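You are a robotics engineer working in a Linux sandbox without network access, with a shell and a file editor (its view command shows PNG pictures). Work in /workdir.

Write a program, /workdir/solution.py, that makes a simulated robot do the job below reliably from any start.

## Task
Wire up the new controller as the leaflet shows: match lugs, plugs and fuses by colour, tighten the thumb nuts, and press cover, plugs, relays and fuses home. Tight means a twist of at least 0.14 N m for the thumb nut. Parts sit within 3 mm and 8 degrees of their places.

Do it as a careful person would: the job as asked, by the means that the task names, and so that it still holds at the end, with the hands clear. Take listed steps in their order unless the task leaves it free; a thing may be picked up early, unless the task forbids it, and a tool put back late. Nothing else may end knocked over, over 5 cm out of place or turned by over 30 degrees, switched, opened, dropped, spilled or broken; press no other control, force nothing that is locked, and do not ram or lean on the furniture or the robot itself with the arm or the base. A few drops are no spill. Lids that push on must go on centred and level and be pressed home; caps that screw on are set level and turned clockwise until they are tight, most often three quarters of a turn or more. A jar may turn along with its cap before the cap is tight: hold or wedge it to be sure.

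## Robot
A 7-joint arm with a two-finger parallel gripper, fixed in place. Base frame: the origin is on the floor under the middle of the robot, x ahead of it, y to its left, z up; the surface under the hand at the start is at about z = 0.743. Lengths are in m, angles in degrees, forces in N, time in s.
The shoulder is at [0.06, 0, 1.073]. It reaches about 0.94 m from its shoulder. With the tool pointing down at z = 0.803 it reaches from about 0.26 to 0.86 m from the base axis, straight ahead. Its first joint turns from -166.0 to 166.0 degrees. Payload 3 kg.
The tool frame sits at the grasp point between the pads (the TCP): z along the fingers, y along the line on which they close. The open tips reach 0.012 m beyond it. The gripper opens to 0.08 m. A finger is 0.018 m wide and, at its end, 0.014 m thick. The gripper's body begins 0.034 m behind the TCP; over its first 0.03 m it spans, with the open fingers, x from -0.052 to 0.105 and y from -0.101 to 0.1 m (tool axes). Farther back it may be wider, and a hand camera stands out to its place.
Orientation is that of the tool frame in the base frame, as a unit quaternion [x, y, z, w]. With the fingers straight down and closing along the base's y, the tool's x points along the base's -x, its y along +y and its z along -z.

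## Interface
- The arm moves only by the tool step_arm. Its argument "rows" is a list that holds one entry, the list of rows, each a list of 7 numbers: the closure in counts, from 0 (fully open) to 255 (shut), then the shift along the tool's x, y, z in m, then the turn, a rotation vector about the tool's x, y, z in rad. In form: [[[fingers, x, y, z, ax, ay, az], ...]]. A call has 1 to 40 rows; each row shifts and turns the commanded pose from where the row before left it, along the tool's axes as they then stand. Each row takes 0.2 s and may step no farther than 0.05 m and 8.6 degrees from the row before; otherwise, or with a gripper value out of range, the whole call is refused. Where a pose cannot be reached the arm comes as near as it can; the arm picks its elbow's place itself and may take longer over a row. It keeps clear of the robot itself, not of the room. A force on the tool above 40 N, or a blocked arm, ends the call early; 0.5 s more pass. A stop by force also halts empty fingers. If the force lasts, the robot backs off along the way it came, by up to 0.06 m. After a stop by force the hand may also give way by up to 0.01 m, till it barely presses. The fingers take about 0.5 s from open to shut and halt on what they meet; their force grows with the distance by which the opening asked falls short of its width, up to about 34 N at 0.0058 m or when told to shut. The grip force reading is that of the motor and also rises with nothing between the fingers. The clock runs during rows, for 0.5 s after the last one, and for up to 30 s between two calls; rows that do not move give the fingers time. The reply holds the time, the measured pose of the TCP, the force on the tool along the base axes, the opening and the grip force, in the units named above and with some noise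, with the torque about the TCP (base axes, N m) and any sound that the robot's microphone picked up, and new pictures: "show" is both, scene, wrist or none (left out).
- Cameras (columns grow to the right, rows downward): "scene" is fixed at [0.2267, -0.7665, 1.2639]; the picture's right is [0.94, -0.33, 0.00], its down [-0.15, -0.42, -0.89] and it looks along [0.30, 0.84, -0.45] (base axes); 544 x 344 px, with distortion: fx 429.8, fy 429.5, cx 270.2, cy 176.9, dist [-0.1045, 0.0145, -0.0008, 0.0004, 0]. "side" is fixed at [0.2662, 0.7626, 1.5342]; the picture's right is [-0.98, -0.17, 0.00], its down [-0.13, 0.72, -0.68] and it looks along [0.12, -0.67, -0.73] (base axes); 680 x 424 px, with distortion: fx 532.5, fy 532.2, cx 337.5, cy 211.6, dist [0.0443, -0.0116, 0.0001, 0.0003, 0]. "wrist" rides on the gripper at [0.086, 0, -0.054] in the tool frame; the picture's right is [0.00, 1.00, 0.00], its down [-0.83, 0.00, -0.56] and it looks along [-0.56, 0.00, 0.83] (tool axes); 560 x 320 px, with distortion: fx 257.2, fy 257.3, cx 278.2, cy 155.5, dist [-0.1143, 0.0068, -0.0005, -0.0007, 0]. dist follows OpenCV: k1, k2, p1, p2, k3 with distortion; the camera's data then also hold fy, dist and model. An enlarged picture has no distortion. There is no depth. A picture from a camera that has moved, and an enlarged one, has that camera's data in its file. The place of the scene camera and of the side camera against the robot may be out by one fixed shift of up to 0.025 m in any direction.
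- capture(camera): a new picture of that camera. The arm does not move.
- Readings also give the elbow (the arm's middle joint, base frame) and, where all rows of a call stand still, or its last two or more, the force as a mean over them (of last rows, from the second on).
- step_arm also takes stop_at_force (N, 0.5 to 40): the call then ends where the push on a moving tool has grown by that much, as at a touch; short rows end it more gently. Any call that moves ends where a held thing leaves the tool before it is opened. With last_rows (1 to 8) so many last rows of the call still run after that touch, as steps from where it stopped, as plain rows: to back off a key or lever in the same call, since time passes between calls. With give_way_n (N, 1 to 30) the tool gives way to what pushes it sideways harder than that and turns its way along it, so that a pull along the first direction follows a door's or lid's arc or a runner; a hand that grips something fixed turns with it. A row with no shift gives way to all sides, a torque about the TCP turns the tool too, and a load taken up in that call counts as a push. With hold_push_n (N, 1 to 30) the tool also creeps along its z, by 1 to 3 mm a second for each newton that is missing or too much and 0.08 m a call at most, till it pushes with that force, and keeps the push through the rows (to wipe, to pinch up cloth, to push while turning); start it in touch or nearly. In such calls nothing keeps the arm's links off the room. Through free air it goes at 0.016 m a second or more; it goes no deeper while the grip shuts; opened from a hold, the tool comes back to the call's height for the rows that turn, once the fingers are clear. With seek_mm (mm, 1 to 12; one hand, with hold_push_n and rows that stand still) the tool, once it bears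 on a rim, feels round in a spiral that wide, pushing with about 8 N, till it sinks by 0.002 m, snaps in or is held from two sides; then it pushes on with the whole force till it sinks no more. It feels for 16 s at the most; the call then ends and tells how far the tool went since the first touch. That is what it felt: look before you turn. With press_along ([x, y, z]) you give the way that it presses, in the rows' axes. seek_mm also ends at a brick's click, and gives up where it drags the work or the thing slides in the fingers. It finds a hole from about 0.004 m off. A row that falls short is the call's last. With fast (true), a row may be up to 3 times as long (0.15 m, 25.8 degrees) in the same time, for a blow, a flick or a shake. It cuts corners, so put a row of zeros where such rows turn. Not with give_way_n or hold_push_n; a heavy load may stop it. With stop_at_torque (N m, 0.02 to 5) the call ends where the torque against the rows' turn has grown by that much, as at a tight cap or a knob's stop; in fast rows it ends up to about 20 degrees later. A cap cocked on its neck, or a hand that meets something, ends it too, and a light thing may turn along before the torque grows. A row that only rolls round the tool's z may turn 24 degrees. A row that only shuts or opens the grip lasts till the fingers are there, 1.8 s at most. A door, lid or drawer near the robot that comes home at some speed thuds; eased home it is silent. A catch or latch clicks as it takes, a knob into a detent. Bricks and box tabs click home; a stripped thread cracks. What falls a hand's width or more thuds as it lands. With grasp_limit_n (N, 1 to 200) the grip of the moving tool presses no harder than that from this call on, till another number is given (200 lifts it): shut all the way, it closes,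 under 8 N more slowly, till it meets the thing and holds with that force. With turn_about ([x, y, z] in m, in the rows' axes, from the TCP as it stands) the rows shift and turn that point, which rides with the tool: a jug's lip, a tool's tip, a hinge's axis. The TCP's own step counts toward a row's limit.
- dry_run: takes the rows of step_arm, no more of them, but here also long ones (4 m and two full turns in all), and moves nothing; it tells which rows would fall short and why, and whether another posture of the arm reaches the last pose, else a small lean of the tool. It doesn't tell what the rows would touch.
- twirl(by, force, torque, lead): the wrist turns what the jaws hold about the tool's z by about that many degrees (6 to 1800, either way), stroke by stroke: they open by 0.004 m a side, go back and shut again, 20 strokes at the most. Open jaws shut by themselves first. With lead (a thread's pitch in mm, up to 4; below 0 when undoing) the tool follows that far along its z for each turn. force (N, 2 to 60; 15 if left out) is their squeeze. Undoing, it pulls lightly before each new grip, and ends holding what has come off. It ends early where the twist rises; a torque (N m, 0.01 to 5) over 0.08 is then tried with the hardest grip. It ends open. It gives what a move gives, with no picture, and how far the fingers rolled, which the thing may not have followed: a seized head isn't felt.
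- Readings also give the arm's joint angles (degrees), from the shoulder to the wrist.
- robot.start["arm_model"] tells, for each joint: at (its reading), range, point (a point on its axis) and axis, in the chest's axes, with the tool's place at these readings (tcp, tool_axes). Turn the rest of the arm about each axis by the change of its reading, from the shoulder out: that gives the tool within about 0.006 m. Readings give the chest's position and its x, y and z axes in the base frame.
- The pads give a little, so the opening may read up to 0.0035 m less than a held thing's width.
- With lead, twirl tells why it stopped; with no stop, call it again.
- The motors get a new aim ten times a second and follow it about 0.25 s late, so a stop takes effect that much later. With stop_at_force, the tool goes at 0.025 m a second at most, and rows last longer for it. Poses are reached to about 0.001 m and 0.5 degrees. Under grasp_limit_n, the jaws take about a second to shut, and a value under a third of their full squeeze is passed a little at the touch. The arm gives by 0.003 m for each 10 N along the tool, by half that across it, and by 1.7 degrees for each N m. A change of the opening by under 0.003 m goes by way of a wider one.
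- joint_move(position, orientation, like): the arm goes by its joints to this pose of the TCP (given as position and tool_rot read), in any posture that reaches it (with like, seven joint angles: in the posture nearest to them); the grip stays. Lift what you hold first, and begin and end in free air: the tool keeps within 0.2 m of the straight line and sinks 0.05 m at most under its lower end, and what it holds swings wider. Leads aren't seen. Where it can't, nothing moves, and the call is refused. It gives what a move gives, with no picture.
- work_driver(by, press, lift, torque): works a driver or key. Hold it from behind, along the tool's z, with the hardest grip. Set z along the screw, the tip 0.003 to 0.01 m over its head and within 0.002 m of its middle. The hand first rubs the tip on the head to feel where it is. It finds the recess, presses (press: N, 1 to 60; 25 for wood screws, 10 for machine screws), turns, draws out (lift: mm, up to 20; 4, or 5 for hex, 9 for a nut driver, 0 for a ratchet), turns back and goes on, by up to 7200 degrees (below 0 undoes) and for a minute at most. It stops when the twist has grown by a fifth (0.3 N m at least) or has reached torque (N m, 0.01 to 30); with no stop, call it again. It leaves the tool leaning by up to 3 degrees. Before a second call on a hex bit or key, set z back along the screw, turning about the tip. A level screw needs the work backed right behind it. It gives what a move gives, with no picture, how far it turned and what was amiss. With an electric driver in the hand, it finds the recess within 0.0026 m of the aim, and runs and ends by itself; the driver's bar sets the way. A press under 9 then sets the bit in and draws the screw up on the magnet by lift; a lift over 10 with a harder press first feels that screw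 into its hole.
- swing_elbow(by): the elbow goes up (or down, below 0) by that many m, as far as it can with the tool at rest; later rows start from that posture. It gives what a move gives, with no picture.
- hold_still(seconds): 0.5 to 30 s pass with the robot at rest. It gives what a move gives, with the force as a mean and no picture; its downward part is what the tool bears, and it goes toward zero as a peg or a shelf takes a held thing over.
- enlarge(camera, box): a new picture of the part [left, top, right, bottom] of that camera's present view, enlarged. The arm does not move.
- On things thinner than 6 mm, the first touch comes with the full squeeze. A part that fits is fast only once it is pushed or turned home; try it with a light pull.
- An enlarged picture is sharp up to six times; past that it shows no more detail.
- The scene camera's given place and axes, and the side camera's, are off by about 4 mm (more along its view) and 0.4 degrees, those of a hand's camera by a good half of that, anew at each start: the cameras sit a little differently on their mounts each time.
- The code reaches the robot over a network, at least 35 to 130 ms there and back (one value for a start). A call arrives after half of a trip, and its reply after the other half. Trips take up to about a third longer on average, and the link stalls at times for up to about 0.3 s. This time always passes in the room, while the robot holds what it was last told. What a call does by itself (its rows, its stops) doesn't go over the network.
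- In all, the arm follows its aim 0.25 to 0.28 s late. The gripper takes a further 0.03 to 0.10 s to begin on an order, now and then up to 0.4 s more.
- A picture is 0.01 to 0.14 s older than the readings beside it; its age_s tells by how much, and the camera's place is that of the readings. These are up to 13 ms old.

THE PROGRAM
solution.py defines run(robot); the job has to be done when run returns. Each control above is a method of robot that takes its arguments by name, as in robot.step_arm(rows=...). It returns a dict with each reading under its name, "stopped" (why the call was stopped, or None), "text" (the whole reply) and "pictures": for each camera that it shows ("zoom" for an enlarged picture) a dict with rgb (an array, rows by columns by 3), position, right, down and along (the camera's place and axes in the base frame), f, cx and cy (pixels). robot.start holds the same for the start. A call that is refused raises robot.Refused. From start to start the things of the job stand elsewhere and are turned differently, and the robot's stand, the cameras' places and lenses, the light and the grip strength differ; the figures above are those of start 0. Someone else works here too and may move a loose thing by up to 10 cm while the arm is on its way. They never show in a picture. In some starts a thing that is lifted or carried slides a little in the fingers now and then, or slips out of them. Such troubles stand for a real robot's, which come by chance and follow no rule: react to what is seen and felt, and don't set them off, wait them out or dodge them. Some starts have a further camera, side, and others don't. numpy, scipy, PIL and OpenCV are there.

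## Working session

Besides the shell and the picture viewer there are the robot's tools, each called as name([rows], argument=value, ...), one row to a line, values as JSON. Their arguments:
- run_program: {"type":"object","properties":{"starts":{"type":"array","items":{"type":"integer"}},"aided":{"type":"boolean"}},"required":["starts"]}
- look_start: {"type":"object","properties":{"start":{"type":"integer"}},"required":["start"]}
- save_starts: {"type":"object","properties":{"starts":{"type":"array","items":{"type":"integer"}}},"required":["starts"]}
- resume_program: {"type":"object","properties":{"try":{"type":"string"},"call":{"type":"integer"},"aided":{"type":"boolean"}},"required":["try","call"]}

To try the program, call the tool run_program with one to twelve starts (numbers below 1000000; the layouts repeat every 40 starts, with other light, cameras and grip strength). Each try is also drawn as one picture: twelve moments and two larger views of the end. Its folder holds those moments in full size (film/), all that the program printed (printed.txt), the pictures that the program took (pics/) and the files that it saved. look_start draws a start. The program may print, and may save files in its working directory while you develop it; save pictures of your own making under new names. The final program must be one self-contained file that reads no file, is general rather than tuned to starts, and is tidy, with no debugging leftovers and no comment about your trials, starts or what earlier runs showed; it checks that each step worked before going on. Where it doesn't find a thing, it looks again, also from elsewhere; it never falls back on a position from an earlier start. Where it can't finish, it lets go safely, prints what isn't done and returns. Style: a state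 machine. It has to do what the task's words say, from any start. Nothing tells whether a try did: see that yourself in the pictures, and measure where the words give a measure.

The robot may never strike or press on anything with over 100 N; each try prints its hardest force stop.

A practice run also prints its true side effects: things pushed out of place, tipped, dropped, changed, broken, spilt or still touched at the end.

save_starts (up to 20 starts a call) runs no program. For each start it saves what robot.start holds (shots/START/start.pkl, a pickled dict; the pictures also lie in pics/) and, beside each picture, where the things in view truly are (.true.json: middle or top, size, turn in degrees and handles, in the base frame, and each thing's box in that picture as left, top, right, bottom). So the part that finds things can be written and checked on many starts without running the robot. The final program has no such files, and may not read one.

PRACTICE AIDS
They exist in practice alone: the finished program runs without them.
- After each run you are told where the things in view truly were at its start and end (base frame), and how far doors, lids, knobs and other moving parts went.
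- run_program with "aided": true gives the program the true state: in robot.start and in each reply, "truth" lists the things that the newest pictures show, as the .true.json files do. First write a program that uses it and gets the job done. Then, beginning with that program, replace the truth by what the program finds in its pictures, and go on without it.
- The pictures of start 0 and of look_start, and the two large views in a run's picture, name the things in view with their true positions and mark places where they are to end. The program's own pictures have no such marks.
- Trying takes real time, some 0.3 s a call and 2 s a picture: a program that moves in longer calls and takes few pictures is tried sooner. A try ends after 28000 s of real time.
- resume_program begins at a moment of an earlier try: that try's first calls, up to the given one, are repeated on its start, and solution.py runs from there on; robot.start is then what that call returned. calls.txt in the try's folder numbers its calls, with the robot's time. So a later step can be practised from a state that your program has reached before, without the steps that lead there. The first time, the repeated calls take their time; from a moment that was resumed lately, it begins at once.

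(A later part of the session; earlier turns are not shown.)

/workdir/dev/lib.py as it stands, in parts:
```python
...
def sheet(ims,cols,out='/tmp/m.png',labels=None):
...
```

View /tmp/m.png

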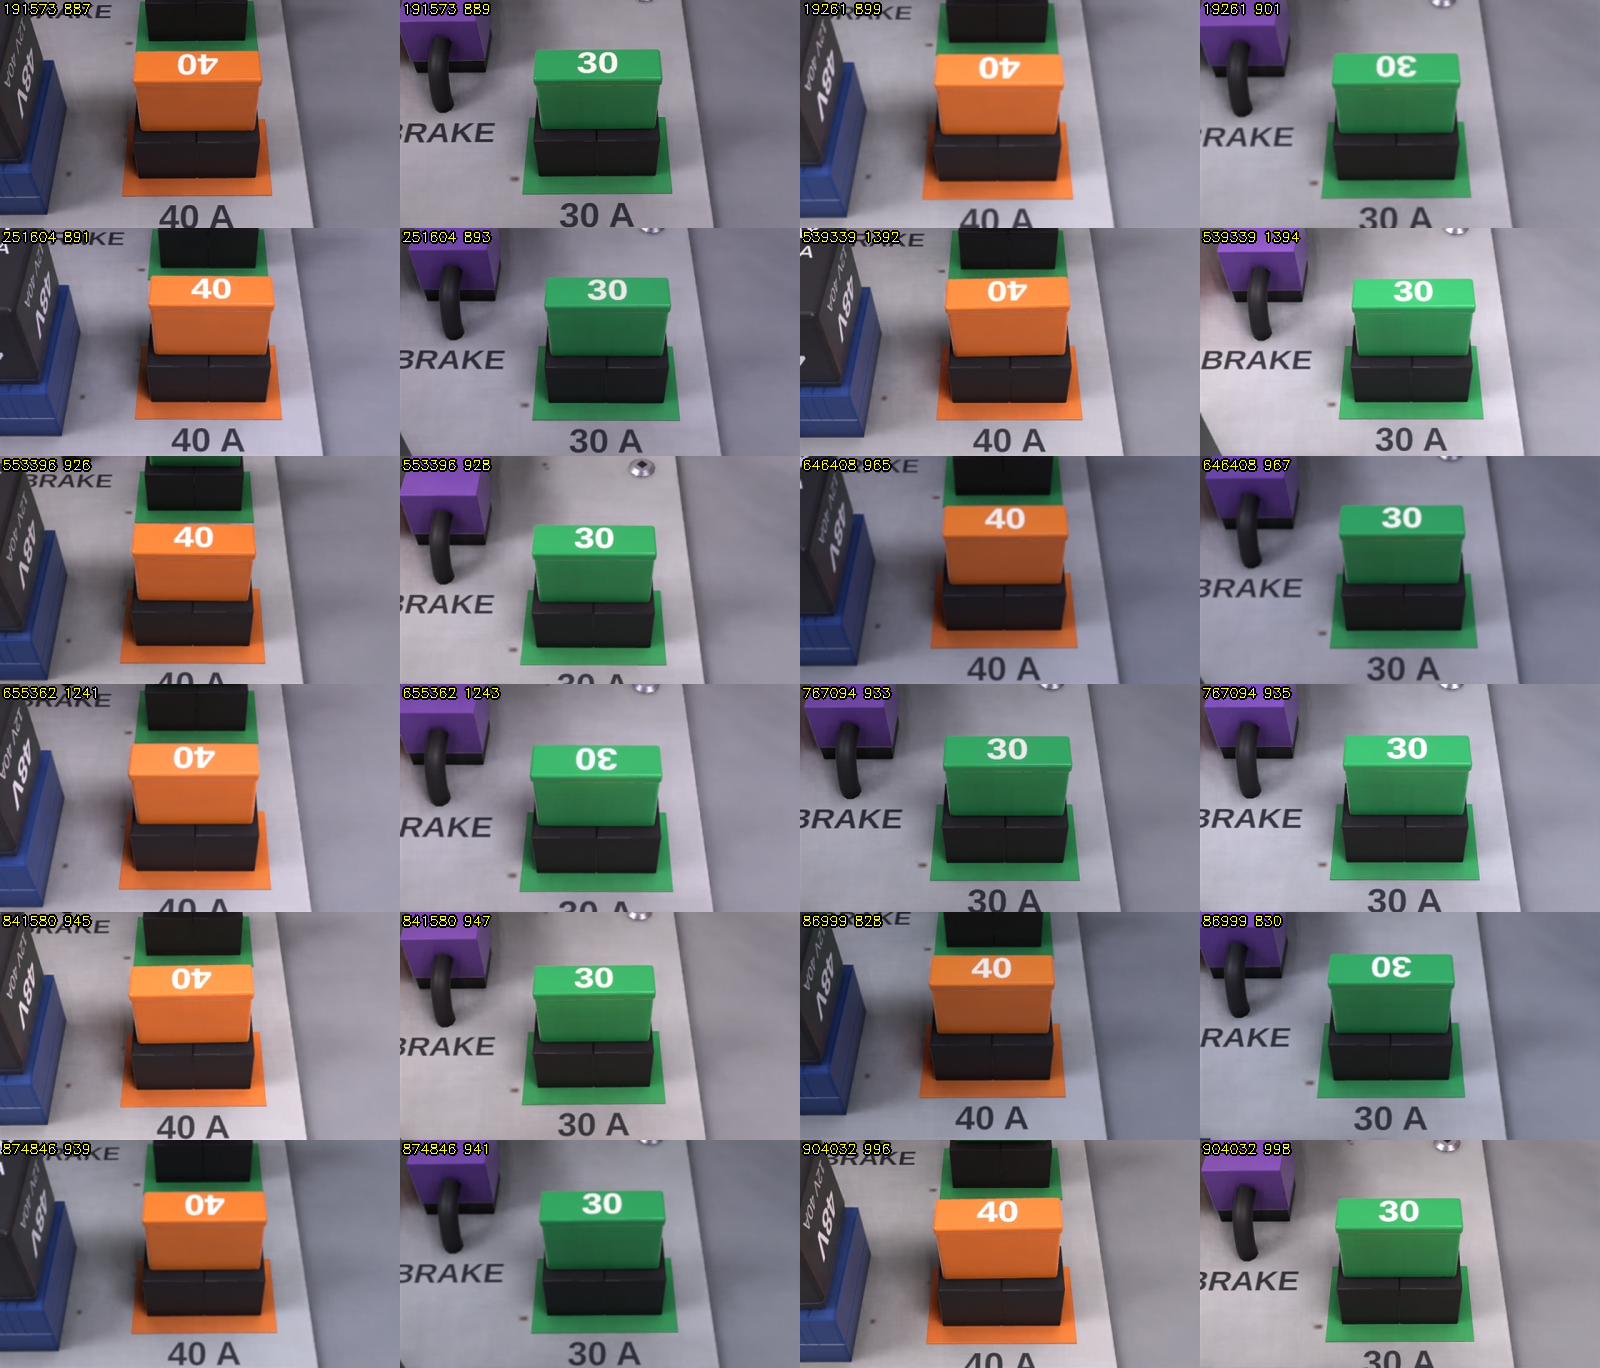

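```bash
cd /workdir && python - <<'E'
import sys,glob,cv2
sys.path.insert(0,'/workdir/dev')
from lib import sheet
p=sorted(glob.glob('runs/054_start767094/pics/*_zoom.png'),key=lambda f:int(f.split('/')[-1].split('_')[0]))[-10:-4]
sheet([cv2.resize(cv2.imread(f)[::-1,::-1],(400,228)) for f in p],3,labels=[f.split('/')[-1] for f in p])
E
cmp solution.py runs/054_start767094/solution.py && echo same; grep -n "def all_home" -A25 src/60_job.py
```

```text
same
324:    def all_home(self, parts):
325-        """Looks at installed parts again. One that has left its seat is to be done anew."""
326-        for part in parts:
327-            self.turn_to(part)
328-            if not self.looks_home():
329-                part.done, part.was_put_in = False, True
330-                part.setbacks += 1
331-                return False
332-        return True
333-
334-    def reach_down(self, hand):
335-        """Lowers the open fingers around the part. Tells whether they got there."""
336-        arm = self.arm
337-        clear = self.part.depth_below_top(self.grip) + 4
338-        if arm.pose[2, 3] < hand[2, 3] + clear:
339-            arm.move(at_least(arm.aim, hand[2, 3] + clear), step=8)
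340-        arm.settle(lifted(hand, clear), step=12)
341-        if not arm.touch(hand, 7):
342-            return arm.is_at(hand)
343-        short = arm.pose[2, 3] - hand[2, 3]
344-        arm.move(lifted(arm.aim, 0.6))
345-        return short < 3 and arm.is_at(hand)
346-
347-    def work_loose(self):
348-        """Rocks a part that may be wedged from side to side, while drawing it towards open ground."""
349-        arm, way = self.arm, Planner(self.arm, self.terrain, self.part).way_out(self.pose)
```

View /tmp/m.png

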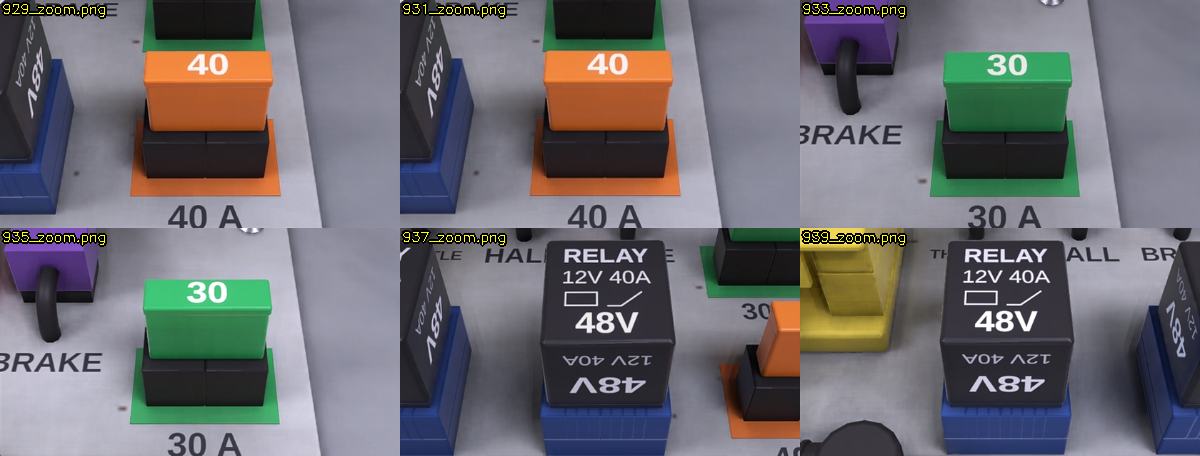

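run_program(starts=[902815,435744,932603,588965,592898,335211,787788,475157,311822,624471,331309,601786])

```text
start 902815: the program ran to its end; ended at 1486 s after 882 calls; force stops 0; side effects: none; picture: runs/055_start902815/film.png
truly, at the start (base frame, m): red power lug middle [0.391, 0.683, 0.748], turned -46.0 degrees; yellow power lug middle [0.35, 0.67, 0.748], turned -47.0 degrees; green power lug middle [0.344, 0.603, 0.748], turned -38.0 degrees; blue power lug middle [0.315, 0.568, 0.748], turned -46.0 degrees; black power lug middle [0.321, 0.516, 0.748], turned -48.0 degrees; thumb nut middle [0.095, 0.574, 0.75], turned 18.0 degrees; thumb nut middle [0.122, 0.539, 0.75], turned -46.0 degrees; thumb nut middle [0.182, 0.451, 0.75], turned -28.0 degrees; thumb nut middle [0.151, 0.484, 0.75], turned -179.0 degrees; thumb nut middle [0.205, 0.417, 0.75], turned 51.0 degrees; terminal cover middle [0.231, 0.759, 0.752], turned -177.0 degrees; white throttle plug middle [0.641, 0.295, 0.749], turned 39.0 degrees; orange hall plug middle [0.667, 0.323, 0.749], turned 44.0 degrees; purple brake plug middle [0.711, 0.374, 0.749], turned 41.0 degrees; power relay middle [0.133, 0.643, 0.76], turned -24.0 degrees; power relay middle [0.182, 0.554, 0.765], turned -45.0 degrees
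truly, at the end (base frame, m): red power lug middle [0.325, 0.444, 0.761], turned 46.0 degrees; yellow power lug middle [0.354, 0.414, 0.761], turned 46.0 degrees; green power lug middle [0.384, 0.384, 0.761], turned 45.0 degrees; blue power lug middle [0.413, 0.356, 0.761], turned 50.0 degrees; black power lug middle [0.443, 0.325, 0.761], turned 45.0 degrees; thumb nut middle [0.371, 0.371, 0.772], turned 84.0 degrees; thumb nut middle [0.342, 0.401, 0.772], turned 15.0 degrees; thumb nut middle [0.312, 0.431, 0.772], turned 50.0 degrees; thumb nut middle [0.431, 0.312, 0.772], turned 5.0 degrees; thumb nut middle [0.401, 0.342, 0.772], turned -109.0 degrees; terminal cover middle [0.371, 0.371, 0.777], turned 135.0 degrees; white throttle plug middle [0.523, 0.314, 0.759], turned -45.0 degrees; orange hall plug middle [0.549, 0.287, 0.759], turned -44.0 degrees; purple brake plug middle [0.576, 0.26, 0.759], turned -45.0 degrees; power relay middle [0.495, 0.191, 0.774], turned -45.0 degrees; power relay middle [0.454, 0.231, 0.775], turned -45.0 degrees
thumb nut on the green stud: it is no longer where it was seen
relay 2: stopped in row 12: the held thing left the tool; the commanded pose is now the measured one
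The controller is wired up.

start 435744: the program ran to its end; ended at 2183 s after 1201 calls; force stops 0; side effects: none; picture: runs/055_start435744/film.png
truly, at the start (base frame, m): red power lug middle [0.323, 0.509, 0.749], turned -135.0 degrees; yellow power lug middle [0.284, 0.579, 0.748], turned -49.0 degrees; green power lug middle [0.266, 0.541, 0.748], turned -40.0 degrees; blue power lug middle [0.334, 0.414, 0.748], turned -29.0 degrees; black power lug middle [0.277, 0.425, 0.748], turned -43.0 degrees; thumb nut middle [0.003, 0.484, 0.75], turned 72.0 degrees; thumb nut middle [0.028, 0.444, 0.75], turned -50.0 degrees; thumb nut middle [0.069, 0.416, 0.75], turned 75.0 degrees; thumb nut middle [0.117, 0.378, 0.75], turned -55.0 degrees; thumb nut middle [0.137, 0.338, 0.75], turned 134.0 degrees; terminal cover middle [0.182, 0.668, 0.752], turned 55.0 degrees; white throttle plug middle [0.568, 0.234, 0.749], turned 44.0 degrees; orange hall plug middle [0.595, 0.265, 0.749], turned 42.0 degrees; purple brake plug middle [0.648, 0.312, 0.749], turned 43.0 degrees; power relay middle [0.071, 0.523, 0.765], turned -45.0 degrees; power relay middle [0.111, 0.483, 0.765], turned -45.0 degrees
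truly, at the end (base frame, m): red power lug middle [0.255, 0.374, 0.761], turned 45.0 degrees; yellow power lug middle [0.283, 0.344, 0.761], turned 47.0 degrees; green power lug middle [0.313, 0.314, 0.761], turned 47.0 degrees; blue power lug middle [0.345, 0.284, 0.761], turned 41.0 degrees; black power lug middle [0.374, 0.253, 0.761], turned 41.0 degrees; thumb nut middle [0.301, 0.301, 0.772], turned 9.0 degrees; thumb nut middle [0.271, 0.33, 0.772], turned 110.0 degrees; thumb nut middle [0.33, 0.271, 0.772], turned -129.0 degrees; thumb nut middle [0.241, 0.36, 0.772], turned -108.0 degrees; thumb nut middle [0.36, 0.241, 0.772], turned 147.0 degrees; terminal cover middle [0.301, 0.301, 0.777], turned -45.0 degrees; white throttle plug middle [0.452, 0.243, 0.759], turned -45.0 degrees; orange hall plug middle [0.479, 0.216, 0.759], turned -44.0 degrees; purple brake plug middle [0.506, 0.189, 0.759], turned -45.0 degrees; power relay middle [0.384, 0.16, 0.775], turned -45.0 degrees; power relay middle [0.424, 0.12, 0.775], turned -45.0 degrees
green lug: the red lug is in the way
red lug: stopped in row 7: the force on the tool changed by as much as was asked; the commanded pose now lies on the row's line, as far along as the tool got
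thumb nut on the red stud: it is no longer where it was seen
cover: stopped in row 3: the held thing left the tool; the commanded pose is now the measured one
cover: it does not go in
cover: it does not go in
cover: it is not home yet
relay 1: the fingers do not hold it as planned
The controller is wired up.

start 932603: the program ran to its end; ended at 1701 s after 955 calls; force stops 0; side effects: none; picture: runs/055_start932603/film.png
truly, at the start (base frame, m): red power lug middle [0.435, 0.539, 0.75], turned -113.0 degrees; yellow power lug middle [0.409, 0.661, 0.748], turned -60.0 degrees; green power lug middle [0.372, 0.559, 0.748], turned -45.0 degrees; blue power lug middle [0.363, 0.518, 0.748], turned -51.0 degrees; black power lug middle [0.353, 0.479, 0.748], turned -45.0 degrees; thumb nut middle [0.127, 0.526, 0.75], turned -60.0 degrees; thumb nut middle [0.153, 0.495, 0.75], turned -45.0 degrees; thumb nut middle [0.223, 0.381, 0.75], turned -43.0 degrees; thumb nut middle [0.177, 0.436, 0.75], turned -54.0 degrees; thumb nut middle [0.259, 0.358, 0.75], turned 170.0 degrees; terminal cover middle [0.3, 0.691, 0.752], turned 47.0 degrees; white throttle plug middle [0.643, 0.242, 0.749], turned 41.0 degrees; orange hall plug middle [0.704, 0.263, 0.749], turned 51.0 degrees; purple brake plug middle [0.764, 0.324, 0.749], turned 43.0 degrees; power relay middle [0.177, 0.559, 0.765], turned -45.0 degrees; power relay middle [0.273, 0.567, 0.757], turned -45.0 degrees
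truly, at the end (base frame, m): red power lug middle [0.362, 0.409, 0.761], turned 44.0 degrees; yellow power lug middle [0.39, 0.379, 0.761], turned 45.0 degrees; green power lug middle [0.419, 0.349, 0.761], turned 45.0 degrees; blue power lug middle [0.449, 0.319, 0.761], turned 46.0 degrees; black power lug middle [0.479, 0.289, 0.761], turned 43.0 degrees; thumb nut middle [0.377, 0.366, 0.772], turned -51.0 degrees; thumb nut middle [0.347, 0.395, 0.772], turned 34.0 degrees; thumb nut middle [0.407, 0.336, 0.772], turned -67.0 degrees; thumb nut middle [0.466, 0.276, 0.772], turned -121.0 degrees; thumb nut middle [0.436, 0.306, 0.772], turned 130.0 degrees; terminal cover middle [0.407, 0.336, 0.777], turned -45.0 degrees; white throttle plug middle [0.558, 0.278, 0.759], turned -45.0 degrees; orange hall plug middle [0.585, 0.251, 0.759], turned -45.0 degrees; purple brake plug middle [0.612, 0.224, 0.759], turned -45.0 degrees; power relay middle [0.49, 0.196, 0.774], turned -45.0 degrees; power relay middle [0.53, 0.156, 0.774], turned -45.0 degrees
green lug: the red lug is in the way
red lug: it has slid in the fingers
The controller is wired up.

start 588965: the program ran to its end; ended at 1776 s after 995 calls; force stops 0; side effects: none; picture: runs/055_start588965/film.png
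truly, at the start (base frame, m): red power lug middle [0.412, 0.57, 0.748], turned 35.0 degrees; yellow power lug middle [0.331, 0.538, 0.748], turned -38.0 degrees; green power lug middle [0.292, 0.506, 0.748], turned -41.0 degrees; blue power lug middle [0.277, 0.466, 0.748], turned -51.0 degrees; black power lug middle [0.314, 0.391, 0.748], turned -45.0 degrees; thumb nut middle [0.049, 0.452, 0.75], turned -40.0 degrees; thumb nut middle [0.073, 0.417, 0.75], turned 131.0 degrees; thumb nut middle [0.098, 0.378, 0.75], turned -43.0 degrees; thumb nut middle [0.143, 0.363, 0.75], turned -45.0 degrees; thumb nut middle [0.179, 0.339, 0.75], turned -48.0 degrees; terminal cover middle [0.269, 0.698, 0.752], turned 54.0 degrees; white throttle plug middle [0.575, 0.177, 0.749], turned 52.0 degrees; orange hall plug middle [0.612, 0.231, 0.749], turned 42.0 degrees; purple brake plug middle [0.695, 0.267, 0.749], turned 48.0 degrees; power relay middle [0.196, 0.547, 0.76], turned -159.0 degrees; power relay middle [0.169, 0.493, 0.76], turned -51.0 degrees
truly, at the end (base frame, m): red power lug middle [0.291, 0.338, 0.761], turned 45.0 degrees; yellow power lug middle [0.319, 0.308, 0.761], turned 46.0 degrees; green power lug middle [0.349, 0.279, 0.761], turned 46.0 degrees; blue power lug middle [0.379, 0.248, 0.761], turned 46.0 degrees; black power lug middle [0.408, 0.219, 0.761], turned 45.0 degrees; thumb nut middle [0.395, 0.206, 0.772], turned 89.0 degrees; thumb nut middle [0.366, 0.235, 0.772], turned 44.0 degrees; thumb nut middle [0.336, 0.265, 0.772], turned 33.0 degrees; thumb nut middle [0.306, 0.295, 0.772], turned 103.0 degrees; thumb nut middle [0.276, 0.325, 0.772], turned 156.0 degrees; terminal cover middle [0.336, 0.265, 0.777], turned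 135.0 degrees; white throttle plug middle [0.487, 0.208, 0.758], turned -44.0 degrees; orange hall plug middle [0.514, 0.181, 0.759], turned -44.0 degrees; purple brake plug middle [0.541, 0.154, 0.759], turned -45.0 degrees; power relay middle [0.419, 0.125, 0.774], turned -45.0 degrees; power relay middle [0.459, 0.084, 0.775], turned -46.0 degrees
yellow lug: it is not home yet
yellow lug: it is not home yet
The controller is wired up.

start 592898: the program ran to its end; ended at 1472 s after 842 calls; force stops 2, the hardest at 40 N; side effects: none; picture: runs/055_start592898/film.png
truly, at the start (base frame, m): red power lug middle [0.584, -0.402, 0.748], turned -160.0 degrees; yellow power lug middle [0.554, -0.292, 0.749], turned -158.0 degrees; green power lug middle [0.474, -0.285, 0.748], turned -137.0 degrees; blue power lug middle [0.432, -0.259, 0.748], turned -131.0 degrees; black power lug middle [0.401, -0.237, 0.748], turned -137.0 degrees; thumb nut middle [0.422, -0.014, 0.75], turned -163.0 degrees; thumb nut middle [0.381, -0.035, 0.75], turned -172.0 degrees; thumb nut middle [0.352, -0.074, 0.75], turned -135.0 degrees; thumb nut middle [0.336, -0.114, 0.75], turned -135.0 degrees; thumb nut middle [0.3, -0.086, 0.75], turned 124.0 degrees; terminal cover middle [0.632, -0.188, 0.752], turned -67.0 degrees; white throttle plug middle [0.16, -0.565, 0.749], turned -49.0 degrees; orange hall plug middle [0.188, -0.594, 0.749], turned -47.0 degrees; purple brake plug middle [0.204, -0.63, 0.749], turned -40.0 degrees; power relay middle [0.453, -0.071, 0.765], turned -135.0 degrees; power relay middle [0.412, -0.111, 0.765], turned -135.0 degrees
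truly, at the end (base frame, m): red power lug middle [0.303, -0.255, 0.761], turned -43.0 degrees; yellow power lug middle [0.273, -0.285, 0.761], turned -44.0 degrees; green power lug middle [0.243, -0.313, 0.761], turned -44.0 degrees; blue power lug middle [0.214, -0.342, 0.761], turned -41.0 degrees; black power lug middle [0.183, -0.373, 0.761], turned -44.0 degrees; thumb nut middle [0.259, -0.271, 0.772], turned 100.0 degrees; thumb nut middle [0.289, -0.241, 0.772], turned 40.0 degrees; thumb nut middle [0.23, -0.301, 0.772], turned 164.0 degrees; thumb nut middle [0.2, -0.33, 0.772], turned 77.0 degrees; thumb nut middle [0.17, -0.36, 0.772], turned 115.0 degrees; terminal cover middle [0.23, -0.301, 0.777], turned -135.0 degrees; white throttle plug middle [0.172, -0.452, 0.758], turned -135.0 degrees; orange hall plug middle [0.145, -0.478, 0.758], turned -134.0 degrees; purple brake plug middle [0.118, -0.505, 0.759], turned -135.0 degrees; power relay middle [0.09, -0.384, 0.774], turned -136.0 degrees; power relay middle [0.049, -0.424, 0.775], turned -135.0 degrees
thumb nut on the black stud: the arm fell short of its goal
thumb nut on the black stud: it is not home yet
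The controller is wired up.

start 335211: the program ran to its end; ended at 1810 s after 1028 calls; force stops 0; side effects: none; picture: runs/055_start335211/film.png
truly, at the start (base frame, m): red power lug middle [0.406, 0.603, 0.749], turned 120.0 degrees; yellow power lug middle [0.331, 0.605, 0.748], turned -46.0 degrees; green power lug middle [0.318, 0.561, 0.748], turned -44.0 degrees; blue power lug middle [0.285, 0.506, 0.748], turned -50.0 degrees; black power lug middle [0.351, 0.457, 0.748], turned 107.0 degrees; thumb nut middle [0.054, 0.53, 0.75], turned -150.0 degrees; thumb nut middle [0.078, 0.49, 0.75], turned -25.0 degrees; thumb nut middle [0.112, 0.465, 0.75], turned -45.0 degrees; thumb nut middle [0.15, 0.424, 0.75], turned 69.0 degrees; thumb nut middle [0.164, 0.373, 0.75], turned -87.0 degrees; terminal cover middle [0.22, 0.67, 0.752], turned 58.0 degrees; white throttle plug middle [0.578, 0.255, 0.749], turned 38.0 degrees; orange hall plug middle [0.621, 0.284, 0.749], turned 42.0 degrees; purple brake plug middle [0.654, 0.327, 0.749], turned 40.0 degrees; power relay middle [0.106, 0.559, 0.765], turned -45.0 degrees; power relay middle [0.146, 0.518, 0.765], turned -45.0 degrees
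truly, at the end (base frame, m): red power lug middle [0.291, 0.409, 0.761], turned 45.0 degrees; yellow power lug middle [0.319, 0.379, 0.761], turned 46.0 degrees; green power lug middle [0.349, 0.349, 0.761], turned 46.0 degrees; blue power lug middle [0.378, 0.319, 0.761], turned 47.0 degrees; black power lug middle [0.409, 0.291, 0.761], turned 47.0 degrees; thumb nut middle [0.336, 0.336, 0.772], turned -10.0 degrees; thumb nut middle [0.276, 0.395, 0.772], turned -145.0 degrees; thumb nut middle [0.366, 0.306, 0.772], turned -51.0 degrees; thumb nut middle [0.306, 0.366, 0.772], turned 170.0 degrees; thumb nut middle [0.395, 0.276, 0.772], turned -87.0 degrees; terminal cover middle [0.336, 0.336, 0.777], turned 135.0 degrees; white throttle plug middle [0.487, 0.278, 0.759], turned -45.0 degrees; orange hall plug middle [0.514, 0.251, 0.759], turned -45.0 degrees; purple brake plug middle [0.541, 0.225, 0.759], turned -45.0 degrees; power relay middle [0.419, 0.196, 0.774], turned -45.0 degrees; power relay middle [0.46, 0.155, 0.774], turned -45.0 degrees
black lug: the fingers do not hold it as planned
black lug: it is not home yet
thumb nut on the green stud: it is no longer where it was seen
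green fuse: there was no room to grip it
The controller is wired up.

start 787788: the program ran to its end; ended at 1581 s after 920 calls; force stops 0; side effects: none; picture: runs/055_start787788/film.png
truly, at the start (base frame, m): red power lug middle [0.523, 0.502, 0.749], turned 55.0 degrees; yellow power lug middle [0.472, 0.538, 0.748], turned -44.0 degrees; green power lug middle [0.426, 0.506, 0.748], turned -50.0 degrees; blue power lug middle [0.429, 0.455, 0.748], turned -47.0 degrees; black power lug middle [0.418, 0.416, 0.748], turned -48.0 degrees; thumb nut middle [0.159, 0.454, 0.75], turned 28.0 degrees; thumb nut middle [0.202, 0.438, 0.75], turned 25.0 degrees; thumb nut middle [0.248, 0.385, 0.75], turned -38.0 degrees; thumb nut middle [0.305, 0.382, 0.75], turned -90.0 degrees; thumb nut middle [0.328, 0.279, 0.75], turned 128.0 degrees; terminal cover middle [0.403, 0.629, 0.752], turned 39.0 degrees; white throttle plug middle [0.714, 0.21, 0.749], turned 38.0 degrees; orange hall plug middle [0.755, 0.226, 0.749], turned 38.0 degrees; purple brake plug middle [0.779, 0.258, 0.749], turned 42.0 degrees; power relay middle [0.247, 0.488, 0.765], turned -45.0 degrees; power relay middle [0.288, 0.448, 0.765], turned -45.0 degrees
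truly, at the end (base frame, m): red power lug middle [0.432, 0.339, 0.761], turned 47.0 degrees; yellow power lug middle [0.46, 0.309, 0.761], turned 48.0 degrees; green power lug middle [0.49, 0.278, 0.761], turned 46.0 degrees; blue power lug middle [0.52, 0.249, 0.761], turned 46.0 degrees; black power lug middle [0.549, 0.219, 0.761], turned 48.0 degrees; thumb nut middle [0.418, 0.325, 0.772], turned 89.0 degrees; thumb nut middle [0.507, 0.235, 0.772], turned -127.0 degrees; thumb nut middle [0.537, 0.206, 0.772], turned -124.0 degrees; thumb nut middle [0.448, 0.295, 0.772], turned 90.0 degrees; thumb nut middle [0.477, 0.265, 0.772], turned -100.0 degrees; terminal cover middle [0.477, 0.265, 0.777], turned 135.0 degrees; white throttle plug middle [0.629, 0.208, 0.759], turned -45.0 degrees; orange hall plug middle [0.655, 0.181, 0.759], turned -44.0 degrees; purple brake plug middle [0.682, 0.154, 0.759], turned -45.0 degrees; power relay middle [0.56, 0.125, 0.775], turned -45.0 degrees; power relay middle [0.601, 0.084, 0.775], turned -45.0 degrees
orange fuse: stopped in row 3: the held thing left the tool; the commanded pose is now the measured one
The controller is wired up.

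start 475157: the program ran to its end; ended at 1951 s after 1140 calls; force stops 0; side effects: none; picture: runs/055_start475157/film.png
truly, at the start (base frame, m): red power lug middle [0.461, 0.598, 0.749], turned 162.0 degrees; yellow power lug middle [0.433, 0.635, 0.748], turned -41.0 degrees; green power lug middle [0.408, 0.599, 0.748], turned -39.0 degrees; blue power lug middle [0.399, 0.565, 0.748], turned -42.0 degrees; black power lug middle [0.408, 0.505, 0.748], turned -40.0 degrees; thumb nut middle [0.163, 0.556, 0.75], turned -133.0 degrees; thumb nut middle [0.22, 0.525, 0.75], turned 2.0 degrees; thumb nut middle [0.182, 0.503, 0.75], turned 128.0 degrees; thumb nut middle [0.242, 0.443, 0.75], turned -52.0 degrees; thumb nut middle [0.349, 0.332, 0.75], turned -137.0 degrees; terminal cover middle [0.393, 0.773, 0.752], turned 50.0 degrees; white throttle plug middle [0.695, 0.267, 0.749], turned 48.0 degrees; orange hall plug middle [0.734, 0.336, 0.749], turned 46.0 degrees; purple brake plug middle [0.785, 0.348, 0.749], turned 52.0 degrees; power relay middle [0.212, 0.594, 0.765], turned -45.0 degrees; power relay middle [0.252, 0.554, 0.765], turned -45.0 degrees
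truly, at the end (base frame, m): red power lug middle [0.397, 0.444, 0.761], turned 45.0 degrees; yellow power lug middle [0.425, 0.414, 0.761], turned 47.0 degrees; green power lug middle [0.454, 0.385, 0.761], turned 47.0 degrees; blue power lug middle [0.484, 0.356, 0.761], turned 49.0 degrees; black power lug middle [0.515, 0.324, 0.761], turned 40.0 degrees; thumb nut middle [0.472, 0.342, 0.772], turned -85.0 degrees; thumb nut middle [0.383, 0.431, 0.772], turned -172.0 degrees; thumb nut middle [0.442, 0.371, 0.772], turned -157.0 degrees; thumb nut middle [0.501, 0.312, 0.772], turned -122.0 degrees; thumb nut middle [0.412, 0.401, 0.772], turned -179.0 degrees; terminal cover middle [0.442, 0.371, 0.777], turned 135.0 degrees; white throttle plug middle [0.593, 0.314, 0.758], turned -45.0 degrees; orange hall plug middle [0.62, 0.287, 0.759], turned -45.0 degrees; purple brake plug middle [0.647, 0.26, 0.759], turned -45.0 degrees; power relay middle [0.565, 0.19, 0.775], turned -45.0 degrees; power relay middle [0.525, 0.231, 0.775], turned -45.0 degrees
yellow lug: the red lug is in the way
red lug: it is no longer where it was seen
red lug: there was no room to grip it
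yellow lug: it is not home yet
red lug: the fingers do not hold it as planned
green fuse: stopped in row 16: the held thing left the tool; the commanded pose is now the measured one
The controller is wired up.

start 311822: the program ran to its end; ended at 1463 s after 871 calls; force stops 0; side effects: none; picture: runs/055_start311822/film.png
truly, at the start (base frame, m): red power lug middle [0.402, 0.541, 0.748], turned 102.0 degrees; yellow power lug middle [0.452, 0.578, 0.749], turned 8.0 degrees; green power lug middle [0.358, 0.537, 0.748], turned -39.0 degrees; blue power lug middle [0.352, 0.478, 0.748], turned -51.0 degrees; black power lug middle [0.314, 0.453, 0.748], turned -52.0 degrees; thumb nut middle [0.069, 0.473, 0.75], turned 165.0 degrees; thumb nut middle [0.099, 0.436, 0.75], turned -51.0 degrees; thumb nut middle [0.131, 0.411, 0.75], turned -39.0 degrees; thumb nut middle [0.175, 0.392, 0.75], turned -52.0 degrees; thumb nut middle [0.194, 0.357, 0.75], turned -41.0 degrees; terminal cover middle [0.28, 0.664, 0.752], turned 44.0 degrees; white throttle plug middle [0.61, 0.226, 0.749], turned 43.0 degrees; orange hall plug middle [0.655, 0.246, 0.749], turned 48.0 degrees; purple brake plug middle [0.672, 0.286, 0.749], turned 49.0 degrees; power relay middle [0.146, 0.605, 0.754], turned 87.0 degrees; power relay middle [0.182, 0.483, 0.765], turned -45.0 degrees
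truly, at the end (base frame, m): red power lug middle [0.326, 0.374, 0.761], turned 47.0 degrees; yellow power lug middle [0.355, 0.344, 0.761], turned 48.0 degrees; green power lug middle [0.384, 0.314, 0.761], turned 46.0 degrees; blue power lug middle [0.414, 0.284, 0.761], turned 44.0 degrees; black power lug middle [0.443, 0.254, 0.761], turned 46.0 degrees; thumb nut middle [0.312, 0.36, 0.772], turned -118.0 degrees; thumb nut middle [0.371, 0.301, 0.772], turned 100.0 degrees; thumb nut middle [0.431, 0.241, 0.772], turned 49.0 degrees; thumb nut middle [0.401, 0.271, 0.772], turned 70.0 degrees; thumb nut middle [0.342, 0.33, 0.772], turned 138.0 degrees; terminal cover middle [0.371, 0.301, 0.777], turned -45.0 degrees; white throttle plug middle [0.522, 0.243, 0.758], turned -45.0 degrees; orange hall plug middle [0.549, 0.216, 0.759], turned -44.0 degrees; purple brake plug middle [0.576, 0.189, 0.759], turned -45.0 degrees; power relay middle [0.495, 0.12, 0.774], turned -45.0 degrees; power relay middle [0.454, 0.16, 0.775], turned -45.0 degrees
The controller is wired up.

start 624471: the program ran to its end; ended at 1415 s after 825 calls; force stops 0; side effects: none; picture: runs/055_start624471/film.png
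truly, at the start (base frame, m): red power lug middle [0.505, 0.471, 0.749], turned -150.0 degrees; yellow power lug middle [0.44, 0.508, 0.748], turned -43.0 degrees; green power lug middle [0.436, 0.456, 0.748], turned -47.0 degrees; blue power lug middle [0.427, 0.414, 0.748], turned -50.0 degrees; black power lug middle [0.478, 0.301, 0.749], turned -48.0 degrees; thumb nut middle [0.156, 0.426, 0.75], turned -45.0 degrees; thumb nut middle [0.174, 0.392, 0.75], turned -40.0 degrees; thumb nut middle [0.218, 0.355, 0.75], turned -56.0 degrees; thumb nut middle [0.248, 0.29, 0.75], turned -38.0 degrees; thumb nut middle [0.329, 0.187, 0.75], turned -31.0 degrees; terminal cover middle [0.344, 0.55, 0.752], turned 47.0 degrees; white throttle plug middle [0.706, 0.161, 0.749], turned 42.0 degrees; orange hall plug middle [0.723, 0.202, 0.749], turned 52.0 degrees; purple brake plug middle [0.788, 0.231, 0.749], turned 48.0 degrees; power relay middle [0.212, 0.453, 0.765], turned -45.0 degrees; power relay middle [0.252, 0.412, 0.765], turned -45.0 degrees
truly, at the end (base frame, m): red power lug middle [0.397, 0.303, 0.761], turned 46.0 degrees; yellow power lug middle [0.426, 0.272, 0.761], turned 40.0 degrees; green power lug middle [0.455, 0.243, 0.761], turned 43.0 degrees; blue power lug middle [0.484, 0.214, 0.761], turned 46.0 degrees; black power lug middle [0.514, 0.184, 0.761], turned 45.0 degrees; thumb nut middle [0.412, 0.26, 0.772], turned 67.0 degrees; thumb nut middle [0.383, 0.289, 0.772], turned 99.0 degrees; thumb nut middle [0.501, 0.17, 0.772], turned 132.0 degrees; thumb nut middle [0.442, 0.23, 0.772], turned 62.0 degrees; thumb nut middle [0.472, 0.2, 0.772], turned 162.0 degrees; terminal cover middle [0.442, 0.23, 0.777], turned 135.0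 degrees; white throttle plug middle [0.593, 0.172, 0.759], turned -45.0 degrees; orange hall plug middle [0.62, 0.145, 0.759], turned -45.0 degrees; purple brake plug middle [0.647, 0.118, 0.759], turned -45.0 degrees; power relay middle [0.525, 0.09, 0.775], turned -45.0 degrees; power relay middle [0.565, 0.049, 0.775], turned -45.0 degrees
red lug: stopped in row 21: the force on the tool changed by as much as was asked; the commanded pose now lies on the row's line, as far along as the tool got
The controller is wired up.

start 331309: the program ran to its end; ended at 1746 s after 998 calls; force stops 1, the hardest at 40 N; side effects: none; picture: runs/055_start331309/film.png
truly, at the start (base frame, m): red power lug middle [0.375, 0.587, 0.749], turned 5.0 degrees; yellow power lug middle [0.336, 0.538, 0.748], turned -38.0 degrees; green power lug middle [0.299, 0.494, 0.748], turned -43.0 degrees; blue power lug middle [0.269, 0.468, 0.748], turned -43.0 degrees; black power lug middle [0.355, 0.369, 0.749], turned 113.0 degrees; thumb nut middle [0.054, 0.398, 0.75], turned 33.0 degrees; thumb nut middle [0.052, 0.457, 0.75], turned -55.0 degrees; thumb nut middle [0.167, 0.333, 0.75], turned -33.0 degrees; thumb nut middle [0.126, 0.356, 0.75], turned -50.0 degrees; thumb nut middle [0.184, 0.274, 0.75], turned 66.0 degrees; terminal cover middle [0.211, 0.658, 0.752], turned -7.0 degrees; white throttle plug middle [0.573, 0.195, 0.749], turned 40.0 degrees; orange hall plug middle [0.616, 0.243, 0.749], turned 41.0 degrees; purple brake plug middle [0.688, 0.259, 0.749], turned 43.0 degrees; power relay middle [0.074, 0.551, 0.754], turned 128.0 degrees; power relay middle [0.16, 0.542, 0.76], turned -106.0 degrees
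truly, at the end (base frame, m): red power lug middle [0.289, 0.34, 0.761], turned 50.0 degrees; yellow power lug middle [0.319, 0.308, 0.761], turned 46.0 degrees; green power lug middle [0.349, 0.279, 0.761], turned 46.0 degrees; blue power lug middle [0.379, 0.248, 0.761], turned 46.0 degrees; black power lug middle [0.408, 0.219, 0.761], turned 46.0 degrees; thumb nut middle [0.276, 0.325, 0.772], turned 146.0 degrees; thumb nut middle [0.306, 0.295, 0.772], turned 57.0 degrees; thumb nut middle [0.366, 0.235, 0.772], turned -37.0 degrees; thumb nut middle [0.336, 0.265, 0.772], turned 47.0 degrees; thumb nut middle [0.395, 0.206, 0.772], turned -8.0 degrees; terminal cover middle [0.336, 0.265, 0.777], turned -45.0 degrees; white throttle plug middle [0.487, 0.208, 0.759], turned -45.0 degrees; orange hall plug middle [0.514, 0.181, 0.759], turned -44.0 degrees; purple brake plug middle [0.541, 0.154, 0.759], turned -45.0 degrees; power relay middle [0.46, 0.085, 0.774], turned -46.0 degrees; power relay middle [0.42, 0.125, 0.775], turned -45.0 degrees
The controller is wired up.

start 601786: the program ran to its end; ended at 1416 s after 816 calls; force stops 0; side effects: none; picture: runs/055_start601786/film.png
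truly, at the start (base frame, m): red power lug middle [0.422, 0.564, 0.748], turned -39.0 degrees; yellow power lug middle [0.382, 0.537, 0.748], turned -38.0 degrees; green power lug middle [0.36, 0.51, 0.748], turned -42.0 degrees; blue power lug middle [0.445, 0.389, 0.748], turned -44.0 degrees; black power lug middle [0.365, 0.414, 0.748], turned -39.0 degrees; thumb nut middle [0.116, 0.442, 0.75], turned -30.0 degrees; thumb nut middle [0.138, 0.404, 0.75], turned -34.0 degrees; thumb nut middle [0.18, 0.385, 0.75], turned -51.0 degrees; thumb nut middle [0.214, 0.363, 0.75], turned -45.0 degrees; thumb nut middle [0.235, 0.318, 0.75], turned -17.0 degrees; terminal cover middle [0.295, 0.611, 0.752], turned 41.0 degrees; white throttle plug middle [0.629, 0.202, 0.749], turned 51.0 degrees; orange hall plug middle [0.716, 0.209, 0.749], turned 46.0 degrees; purple brake plug middle [0.761, 0.277, 0.749], turned 47.0 degrees; power relay middle [0.177, 0.488, 0.765], turned -45.0 degrees; power relay middle [0.217, 0.448, 0.765], turned -45.0 degrees
truly, at the end (base frame, m): red power lug middle [0.361, 0.338, 0.761], turned 46.0 degrees; yellow power lug middle [0.39, 0.308, 0.761], turned 46.0 degrees; green power lug middle [0.419, 0.278, 0.761], turned 46.0 degrees; blue power lug middle [0.451, 0.249, 0.761], turned 43.0 degrees; black power lug middle [0.479, 0.218, 0.761], turned 43.0 degrees; thumb nut middle [0.347, 0.325, 0.772], turned 99.0 degrees; thumb nut middle [0.407, 0.265, 0.772], turned 72.0 degrees; thumb nut middle [0.466, 0.206, 0.772], turned 37.0 degrees; thumb nut middle [0.436, 0.235, 0.772], turned 123.0 degrees; thumb nut middle [0.377, 0.295, 0.772], turned -32.0 degrees; terminal cover middle [0.407, 0.265, 0.777], turned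 -45.0 degrees; white throttle plug middle [0.558, 0.208, 0.758], turned -45.0 degrees; orange hall plug middle [0.585, 0.181, 0.759], turned -44.0 degrees; purple brake plug middle [0.612, 0.154, 0.759], turned -45.0 degrees; power relay middle [0.49, 0.125, 0.775], turned -45.0 degrees; power relay middle [0.529, 0.085, 0.775], turned -44.0 degrees
thumb nut on the blue stud: it is no longer where it was seen
The controller is wired up.
```

```bash
cd /workdir && cat > dev/fuses.py <<'E'
import sys,glob,cv2,numpy as np
sys.path.insert(0,'/workdir/dev')
from lib import sheet
n=sys.argv[1]
ims=[];lab=[]
for d in sorted(glob.glob(f'/workdir/runs/{n}_start*')):
    p=sorted(glob.glob(d+'/pics/*_zoom.png'),key=lambda f:int(f.split('/')[-1].split('_')[0]))
    got={}
    for f in p[-11:-6]:
        im=cv2.imread(f)[::-1,::-1]
        b,g,r=im[135:165,240:310].reshape(-1,3).mean(0)
        got['o' if r>g else 'g']=(f,im)
    for k in 'og':
        f,im=got[k]
        ims.append(cv2.resize(im,(400,228),interpolation=cv2.INTER_AREA));lab.append(d.split('start')[1]+' '+f.split('/')[-1][:-9])
sheet(ims,4,labels=lab)
E
python dev/fuses.py 055; grep -c twirl runs/055_start*/calls.txt; grep -n "class Nut" -A150 solution.py | sed -n 1,190p
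```

```text
runs/055_start311822/calls.txt:0
runs/055_start331309/calls.txt:0
runs/055_start335211/calls.txt:0
runs/055_start435744/calls.txt:0
runs/055_start475157/calls.txt:0
runs/055_start588965/calls.txt:0
runs/055_start592898/calls.txt:0
runs/055_start601786/calls.txt:0
runs/055_start624471/calls.txt:0
runs/055_start787788/calls.txt:0
runs/055_start902815/calls.txt:0
runs/055_start932603/calls.txt:0
1985:class Nut(Part):
1986-    shape, blob, thickness = NUT, Shape([Solid(np.vstack([circle(10.5, z, 12) for z in (6, 19.7)]))], spacing=5), 21.0
1987-    rests = [np.eye(4), shift(0, 0, 10.3) @ turn(Y, 90)]
1988-    stances = [turn(Y, angle) for angle in (0, 90, -90)]
1989-    symmetries = [turn(Z, angle) for angle in range(0, 360, 15)]
1990-    tumbled_lookalikes = [np.eye(4), shift(0, 0, 25.7) @ turn(X, 180)]
1991-    haunts = [(-30, 200), (-30, -50)]
1992-    holds = [Hold((14, 20.6, (6, 19.7)), Y, [0], [(0, 0, 21.2)]),
1993-             Hold((14, 20.6, (6, 19.7)), Y, range(0, 360, 10), [(0, 0, 13)], final=False),
1994-             Hold((12, 12, (0, 20)), Z, [-90], [(0, 0, 10)], cost=1, final=False)]
1995-    slack = (3, 3, 1, 0.5, 0.5, 0.01)
1996-    field = 80.0
1997-    way_in = (0, 0, 10)
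1998-
1999-    SNUG, TIGHT = 0.1, 0.14
2000-    CLEAR, LIGHT_HOLD = 27.5, 18.5
2001-
2002-    def __init__(self, lug, relies_on):
2003-        super().__init__(f"thumb nut on the {lug.colour} stud", "black", lifted(lug.stud, 0.9), relies_on)
2004-        self.lug = lug
2005-
2006-    def waypoints(self, begin):
2007-        return [(90, 180)] if begin[0] < 0 and begin[1] > 130 else []
2008-
2009-    def hand(self, yaw):
2010-        """Where the hand turns the nut, with the fingertips above the towers."""
2011-        return hand_pose((*self.seat[:2, 3], 45.2 if abs(self.seat[1, 3]) > 80 else 43.8), yaw)
2012-
2013-    def install(self, arm, held):
2014-        """Screws the nut down, and straightens the lug under it."""
2015-        if not self.is_engaged(arm.pose @ held):
2016-            self.start_thread(arm, held)
2017-        self.run_down(arm)
2018-        for _ in range(4):
2019-            self.tighten(arm)
2020-            turned = self.lug.turned(arm)
2021-            if turned is None:
2022-                raise Setback("the lug is not seen lying flat under it")
2023-            if abs(turned) < 4.5:
2024-                self.is_fast = True
2025-                return
2026-            self.lug.straighten(arm, turned)
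2027-            arm.travel(lifted(self.hand(0), 12), height=58, opening=self.CLEAR)
2028-        raise Setback("the lug under it stays askew")
2029-
2030-    def start_thread(self, arm, held):
2031-        """Sets the nut on the stud and turns it until it holds against a light pull."""
2032-        def spun(hand, by):
2033-            return [self.seat @ turn(Z, angle) @ inverse(self.seat) @ hand
2034-                    for angle in np.linspace(0, by, 2 + int(abs(by) / 8))[1:]]
2035-
2036-        hand = self.entry(self.seat) @ inverse(held)
2037-        for attempt in range(3):
2038-            arm.roll_to(-175)
2039-            hand = spun(hand, wrap(arm.attitude(arm.pose)[1] - arm.attitude(hand)[1]))[-1]
2040-            arm.move(lifted(hand, 4), step=8)
2041-            arm.settle(hand)
2042-            arm.touch(lifted(hand, -7), 6)
2043-            if attempt or (arm.pose @ held)[2, 3] > STUD_TOP - 0.5:
2044-                arm.seek(-Z, 5)
2045-            arm.follow(*spun(arm.aim, arm.roll - 95), hold_push_n=4)
2046-            if arm.touch(lifted(arm.pose, 5), 9, step=1):
2047-                return arm.move(lifted(arm.aim, -1))
2048-            arm.move(at_least(arm.aim, hand[2, 3] + 6), step=5)
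2049-        raise Setback("its thread does not catch")
2050-
2051-    def run_down(self, arm):
2052-        """Spins the nut in long, light strokes until it is snug."""
2053-        arm.stay(opening=self.CLEAR)
2054-        arm.settle(self.hand(arm.attitude(arm.pose)[1]))
2055-        for _ in range(12):
2056-            if arm.roll_to(-185):
2057-                arm.settle(self.hand(arm.attitude(arm.pose)[1]))
2058-            arm.stay(opening=self.LIGHT_HOLD)
2059-            if arm.width < self.LIGHT_HOLD + 0.6:
2060-                raise Setback("the fingers do not find it on the stud")
2061-            snug = arm.roll_to(100, stop_at_torque=self.SNUG)
2062-            arm.stay(opening=self.CLEAR)
2063-            if snug:
2064-                return
2065-
2066-    def tighten(self, arm):
2067-        """Turns slowly with the hardest grip until the twist is passed twice running, by as much as the grip allows."""
2068-        for excess in (0.08, 0.06, 0.04, 0.03, 0.02, 0.02):
2069-            arm.roll_to(-60)
2070-            arm.settle(self.hand(arm.attitude(arm.pose)[1]))
2071-            arm.stay(opening=self.LIGHT_HOLD)
2072-            arm.stay(opening=0)
2073-            tight = all("torque" in str(arm.follow(arm.aim @ turn(Z, by), sweep=3, stop_at_torque=self.TIGHT + excess))
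2074-                        for by in (115, 40))
2075-            arm.stay(opening=self.CLEAR)
2076-            if tight:
2077-                return arm.move(lifted(arm.aim, 20), step=10)
2078-        raise Setback("it does not get tight")
2079-
2080-
2081-class Cover(Part):
2082-    shape, blob, thickness = COVER, Shape([box(242, 44, (-3, 0))], spacing=8), 44.0
2083-    rests = [shift(0, 0, 24)]
2084-    symmetries = [np.eye(4), turn(Z, 180)]
2085-    haunts = [(210, 360)]
2086-    holds = [Hold(((x - 9, x + 9), 44, (-17, -5)), Y, (-20, -10, 0, 10, 20), [(x, 0, -3)], cost=abs(x) / 10)
2087-             for x in range(-40, 41, 5)]
2088-    most_lean = 22.0
2089-    slack = (4, 4, 1, 1, 1, 3)
2090-    field = 330.0
2091-    carrying_height = 84.0
2092-    way_in = (0, 0, 12)
2093-    side_play = np.linspace(-15, 15, 61)
2094-    check_yaws = (0, 12)
2095-
2096-    def __init__(self):
2097-        super().__init__("cover", "yellow", shift(0, 0, 45.6) @ turn(Z, 90))
2098-
2099-    def identify(self, arm, terrain, rough, wide):
2100-        """Only its ends tell how high it lies and where along its length, so it is looked at from its side."""
2101-        (pose, quality), views = self.lying_pose(wide, rough), []
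2102-        yaw = min(heading(pose[:3, 1]), heading(-pose[:3, 1]),
2103-                  key=lambda yaw: abs(wrap(yaw - arm.bearing(pose[:3, 3]))))
2104-        lengthwise = np.array([shift(by * X) for by in np.arange(-70, 70, 0.5)])
2105-        for lean in (5, 40):
2106-            if quality < 0.25 or colour_share(self, wide, pose) < 0.35:
2107-                return None, views
2108-            arm.travel(arm.outlook(pose[:3, 3], yaw, lean, 250))
2109-            view = arm.look(pose[:3, 3], 400)
2110-            views.append(view)
2111-            ray = unit(view.eye - pose[:3, 3])
2112-            pose, _ = fit(COVER, likeliest(COVER, slides(view, 20) @ pose, view), [view], self.slack, FAR_REACHES)
2113-            guesses = [likeliest(COVER, shift(by * ray) @ pose @ lengthwise, view) for by in range(-30, 31, 5)]
2114-            pose, quality = best_fit(fit(COVER, guess, views, LOOSE_SLACK, FAR_REACHES) for guess in guesses)
2115-        return pose if quality > self.LEAST_QUALITY else None, views
2116-
2117-
2118-class Relay(Part):
2119-    shape, faces, blob, thickness = RELAY, RELAY_FACES, Shape([box(29, 29, 28.5)], spacing=6), 29.0
2120-    tumbles = is_keyed = True
2121-    rests = [shift(0, 0, z) for z in (14.5, 25, 30)]
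2122-    nests = [shift(nest) @ shift(0, 0, 14.5) for nest in RELAY_NESTS]
2123-    stances = [np.eye(4)] + [turn(axis, angle) for axis in (X, Y) for angle in (-90, 90)]
2124-    tumbled_lookalikes = [turn(v, 1) for v in Rotation.create_group("O").as_rotvec(degrees=True)]
2125-    haunts = [(0, 290)]
2126-    holds = [hold for axis in (X, Y) for hold in both_ways((30.4, 28.2, 28), axis, range(0, 360, 5), [(0, 0, 2)])]
2127-    most_roll, most_lean = 8.0, 53.0
2128-    carrying_height = 85.0
2129-
2130-    def __init__(self, number):
2131-        super().__init__(f"relay {number + 1}", "black", shift(RELAY_SOCKETS[number]) @ shift(0, 0, 14.8))
2132-
2133-
2134-class Fuse(Part):
2135-    shape, faces, blob, thickness = FUSE, FUSE_FACES, Shape([box(29, 8, 22)], spacing=4), 13.0
```

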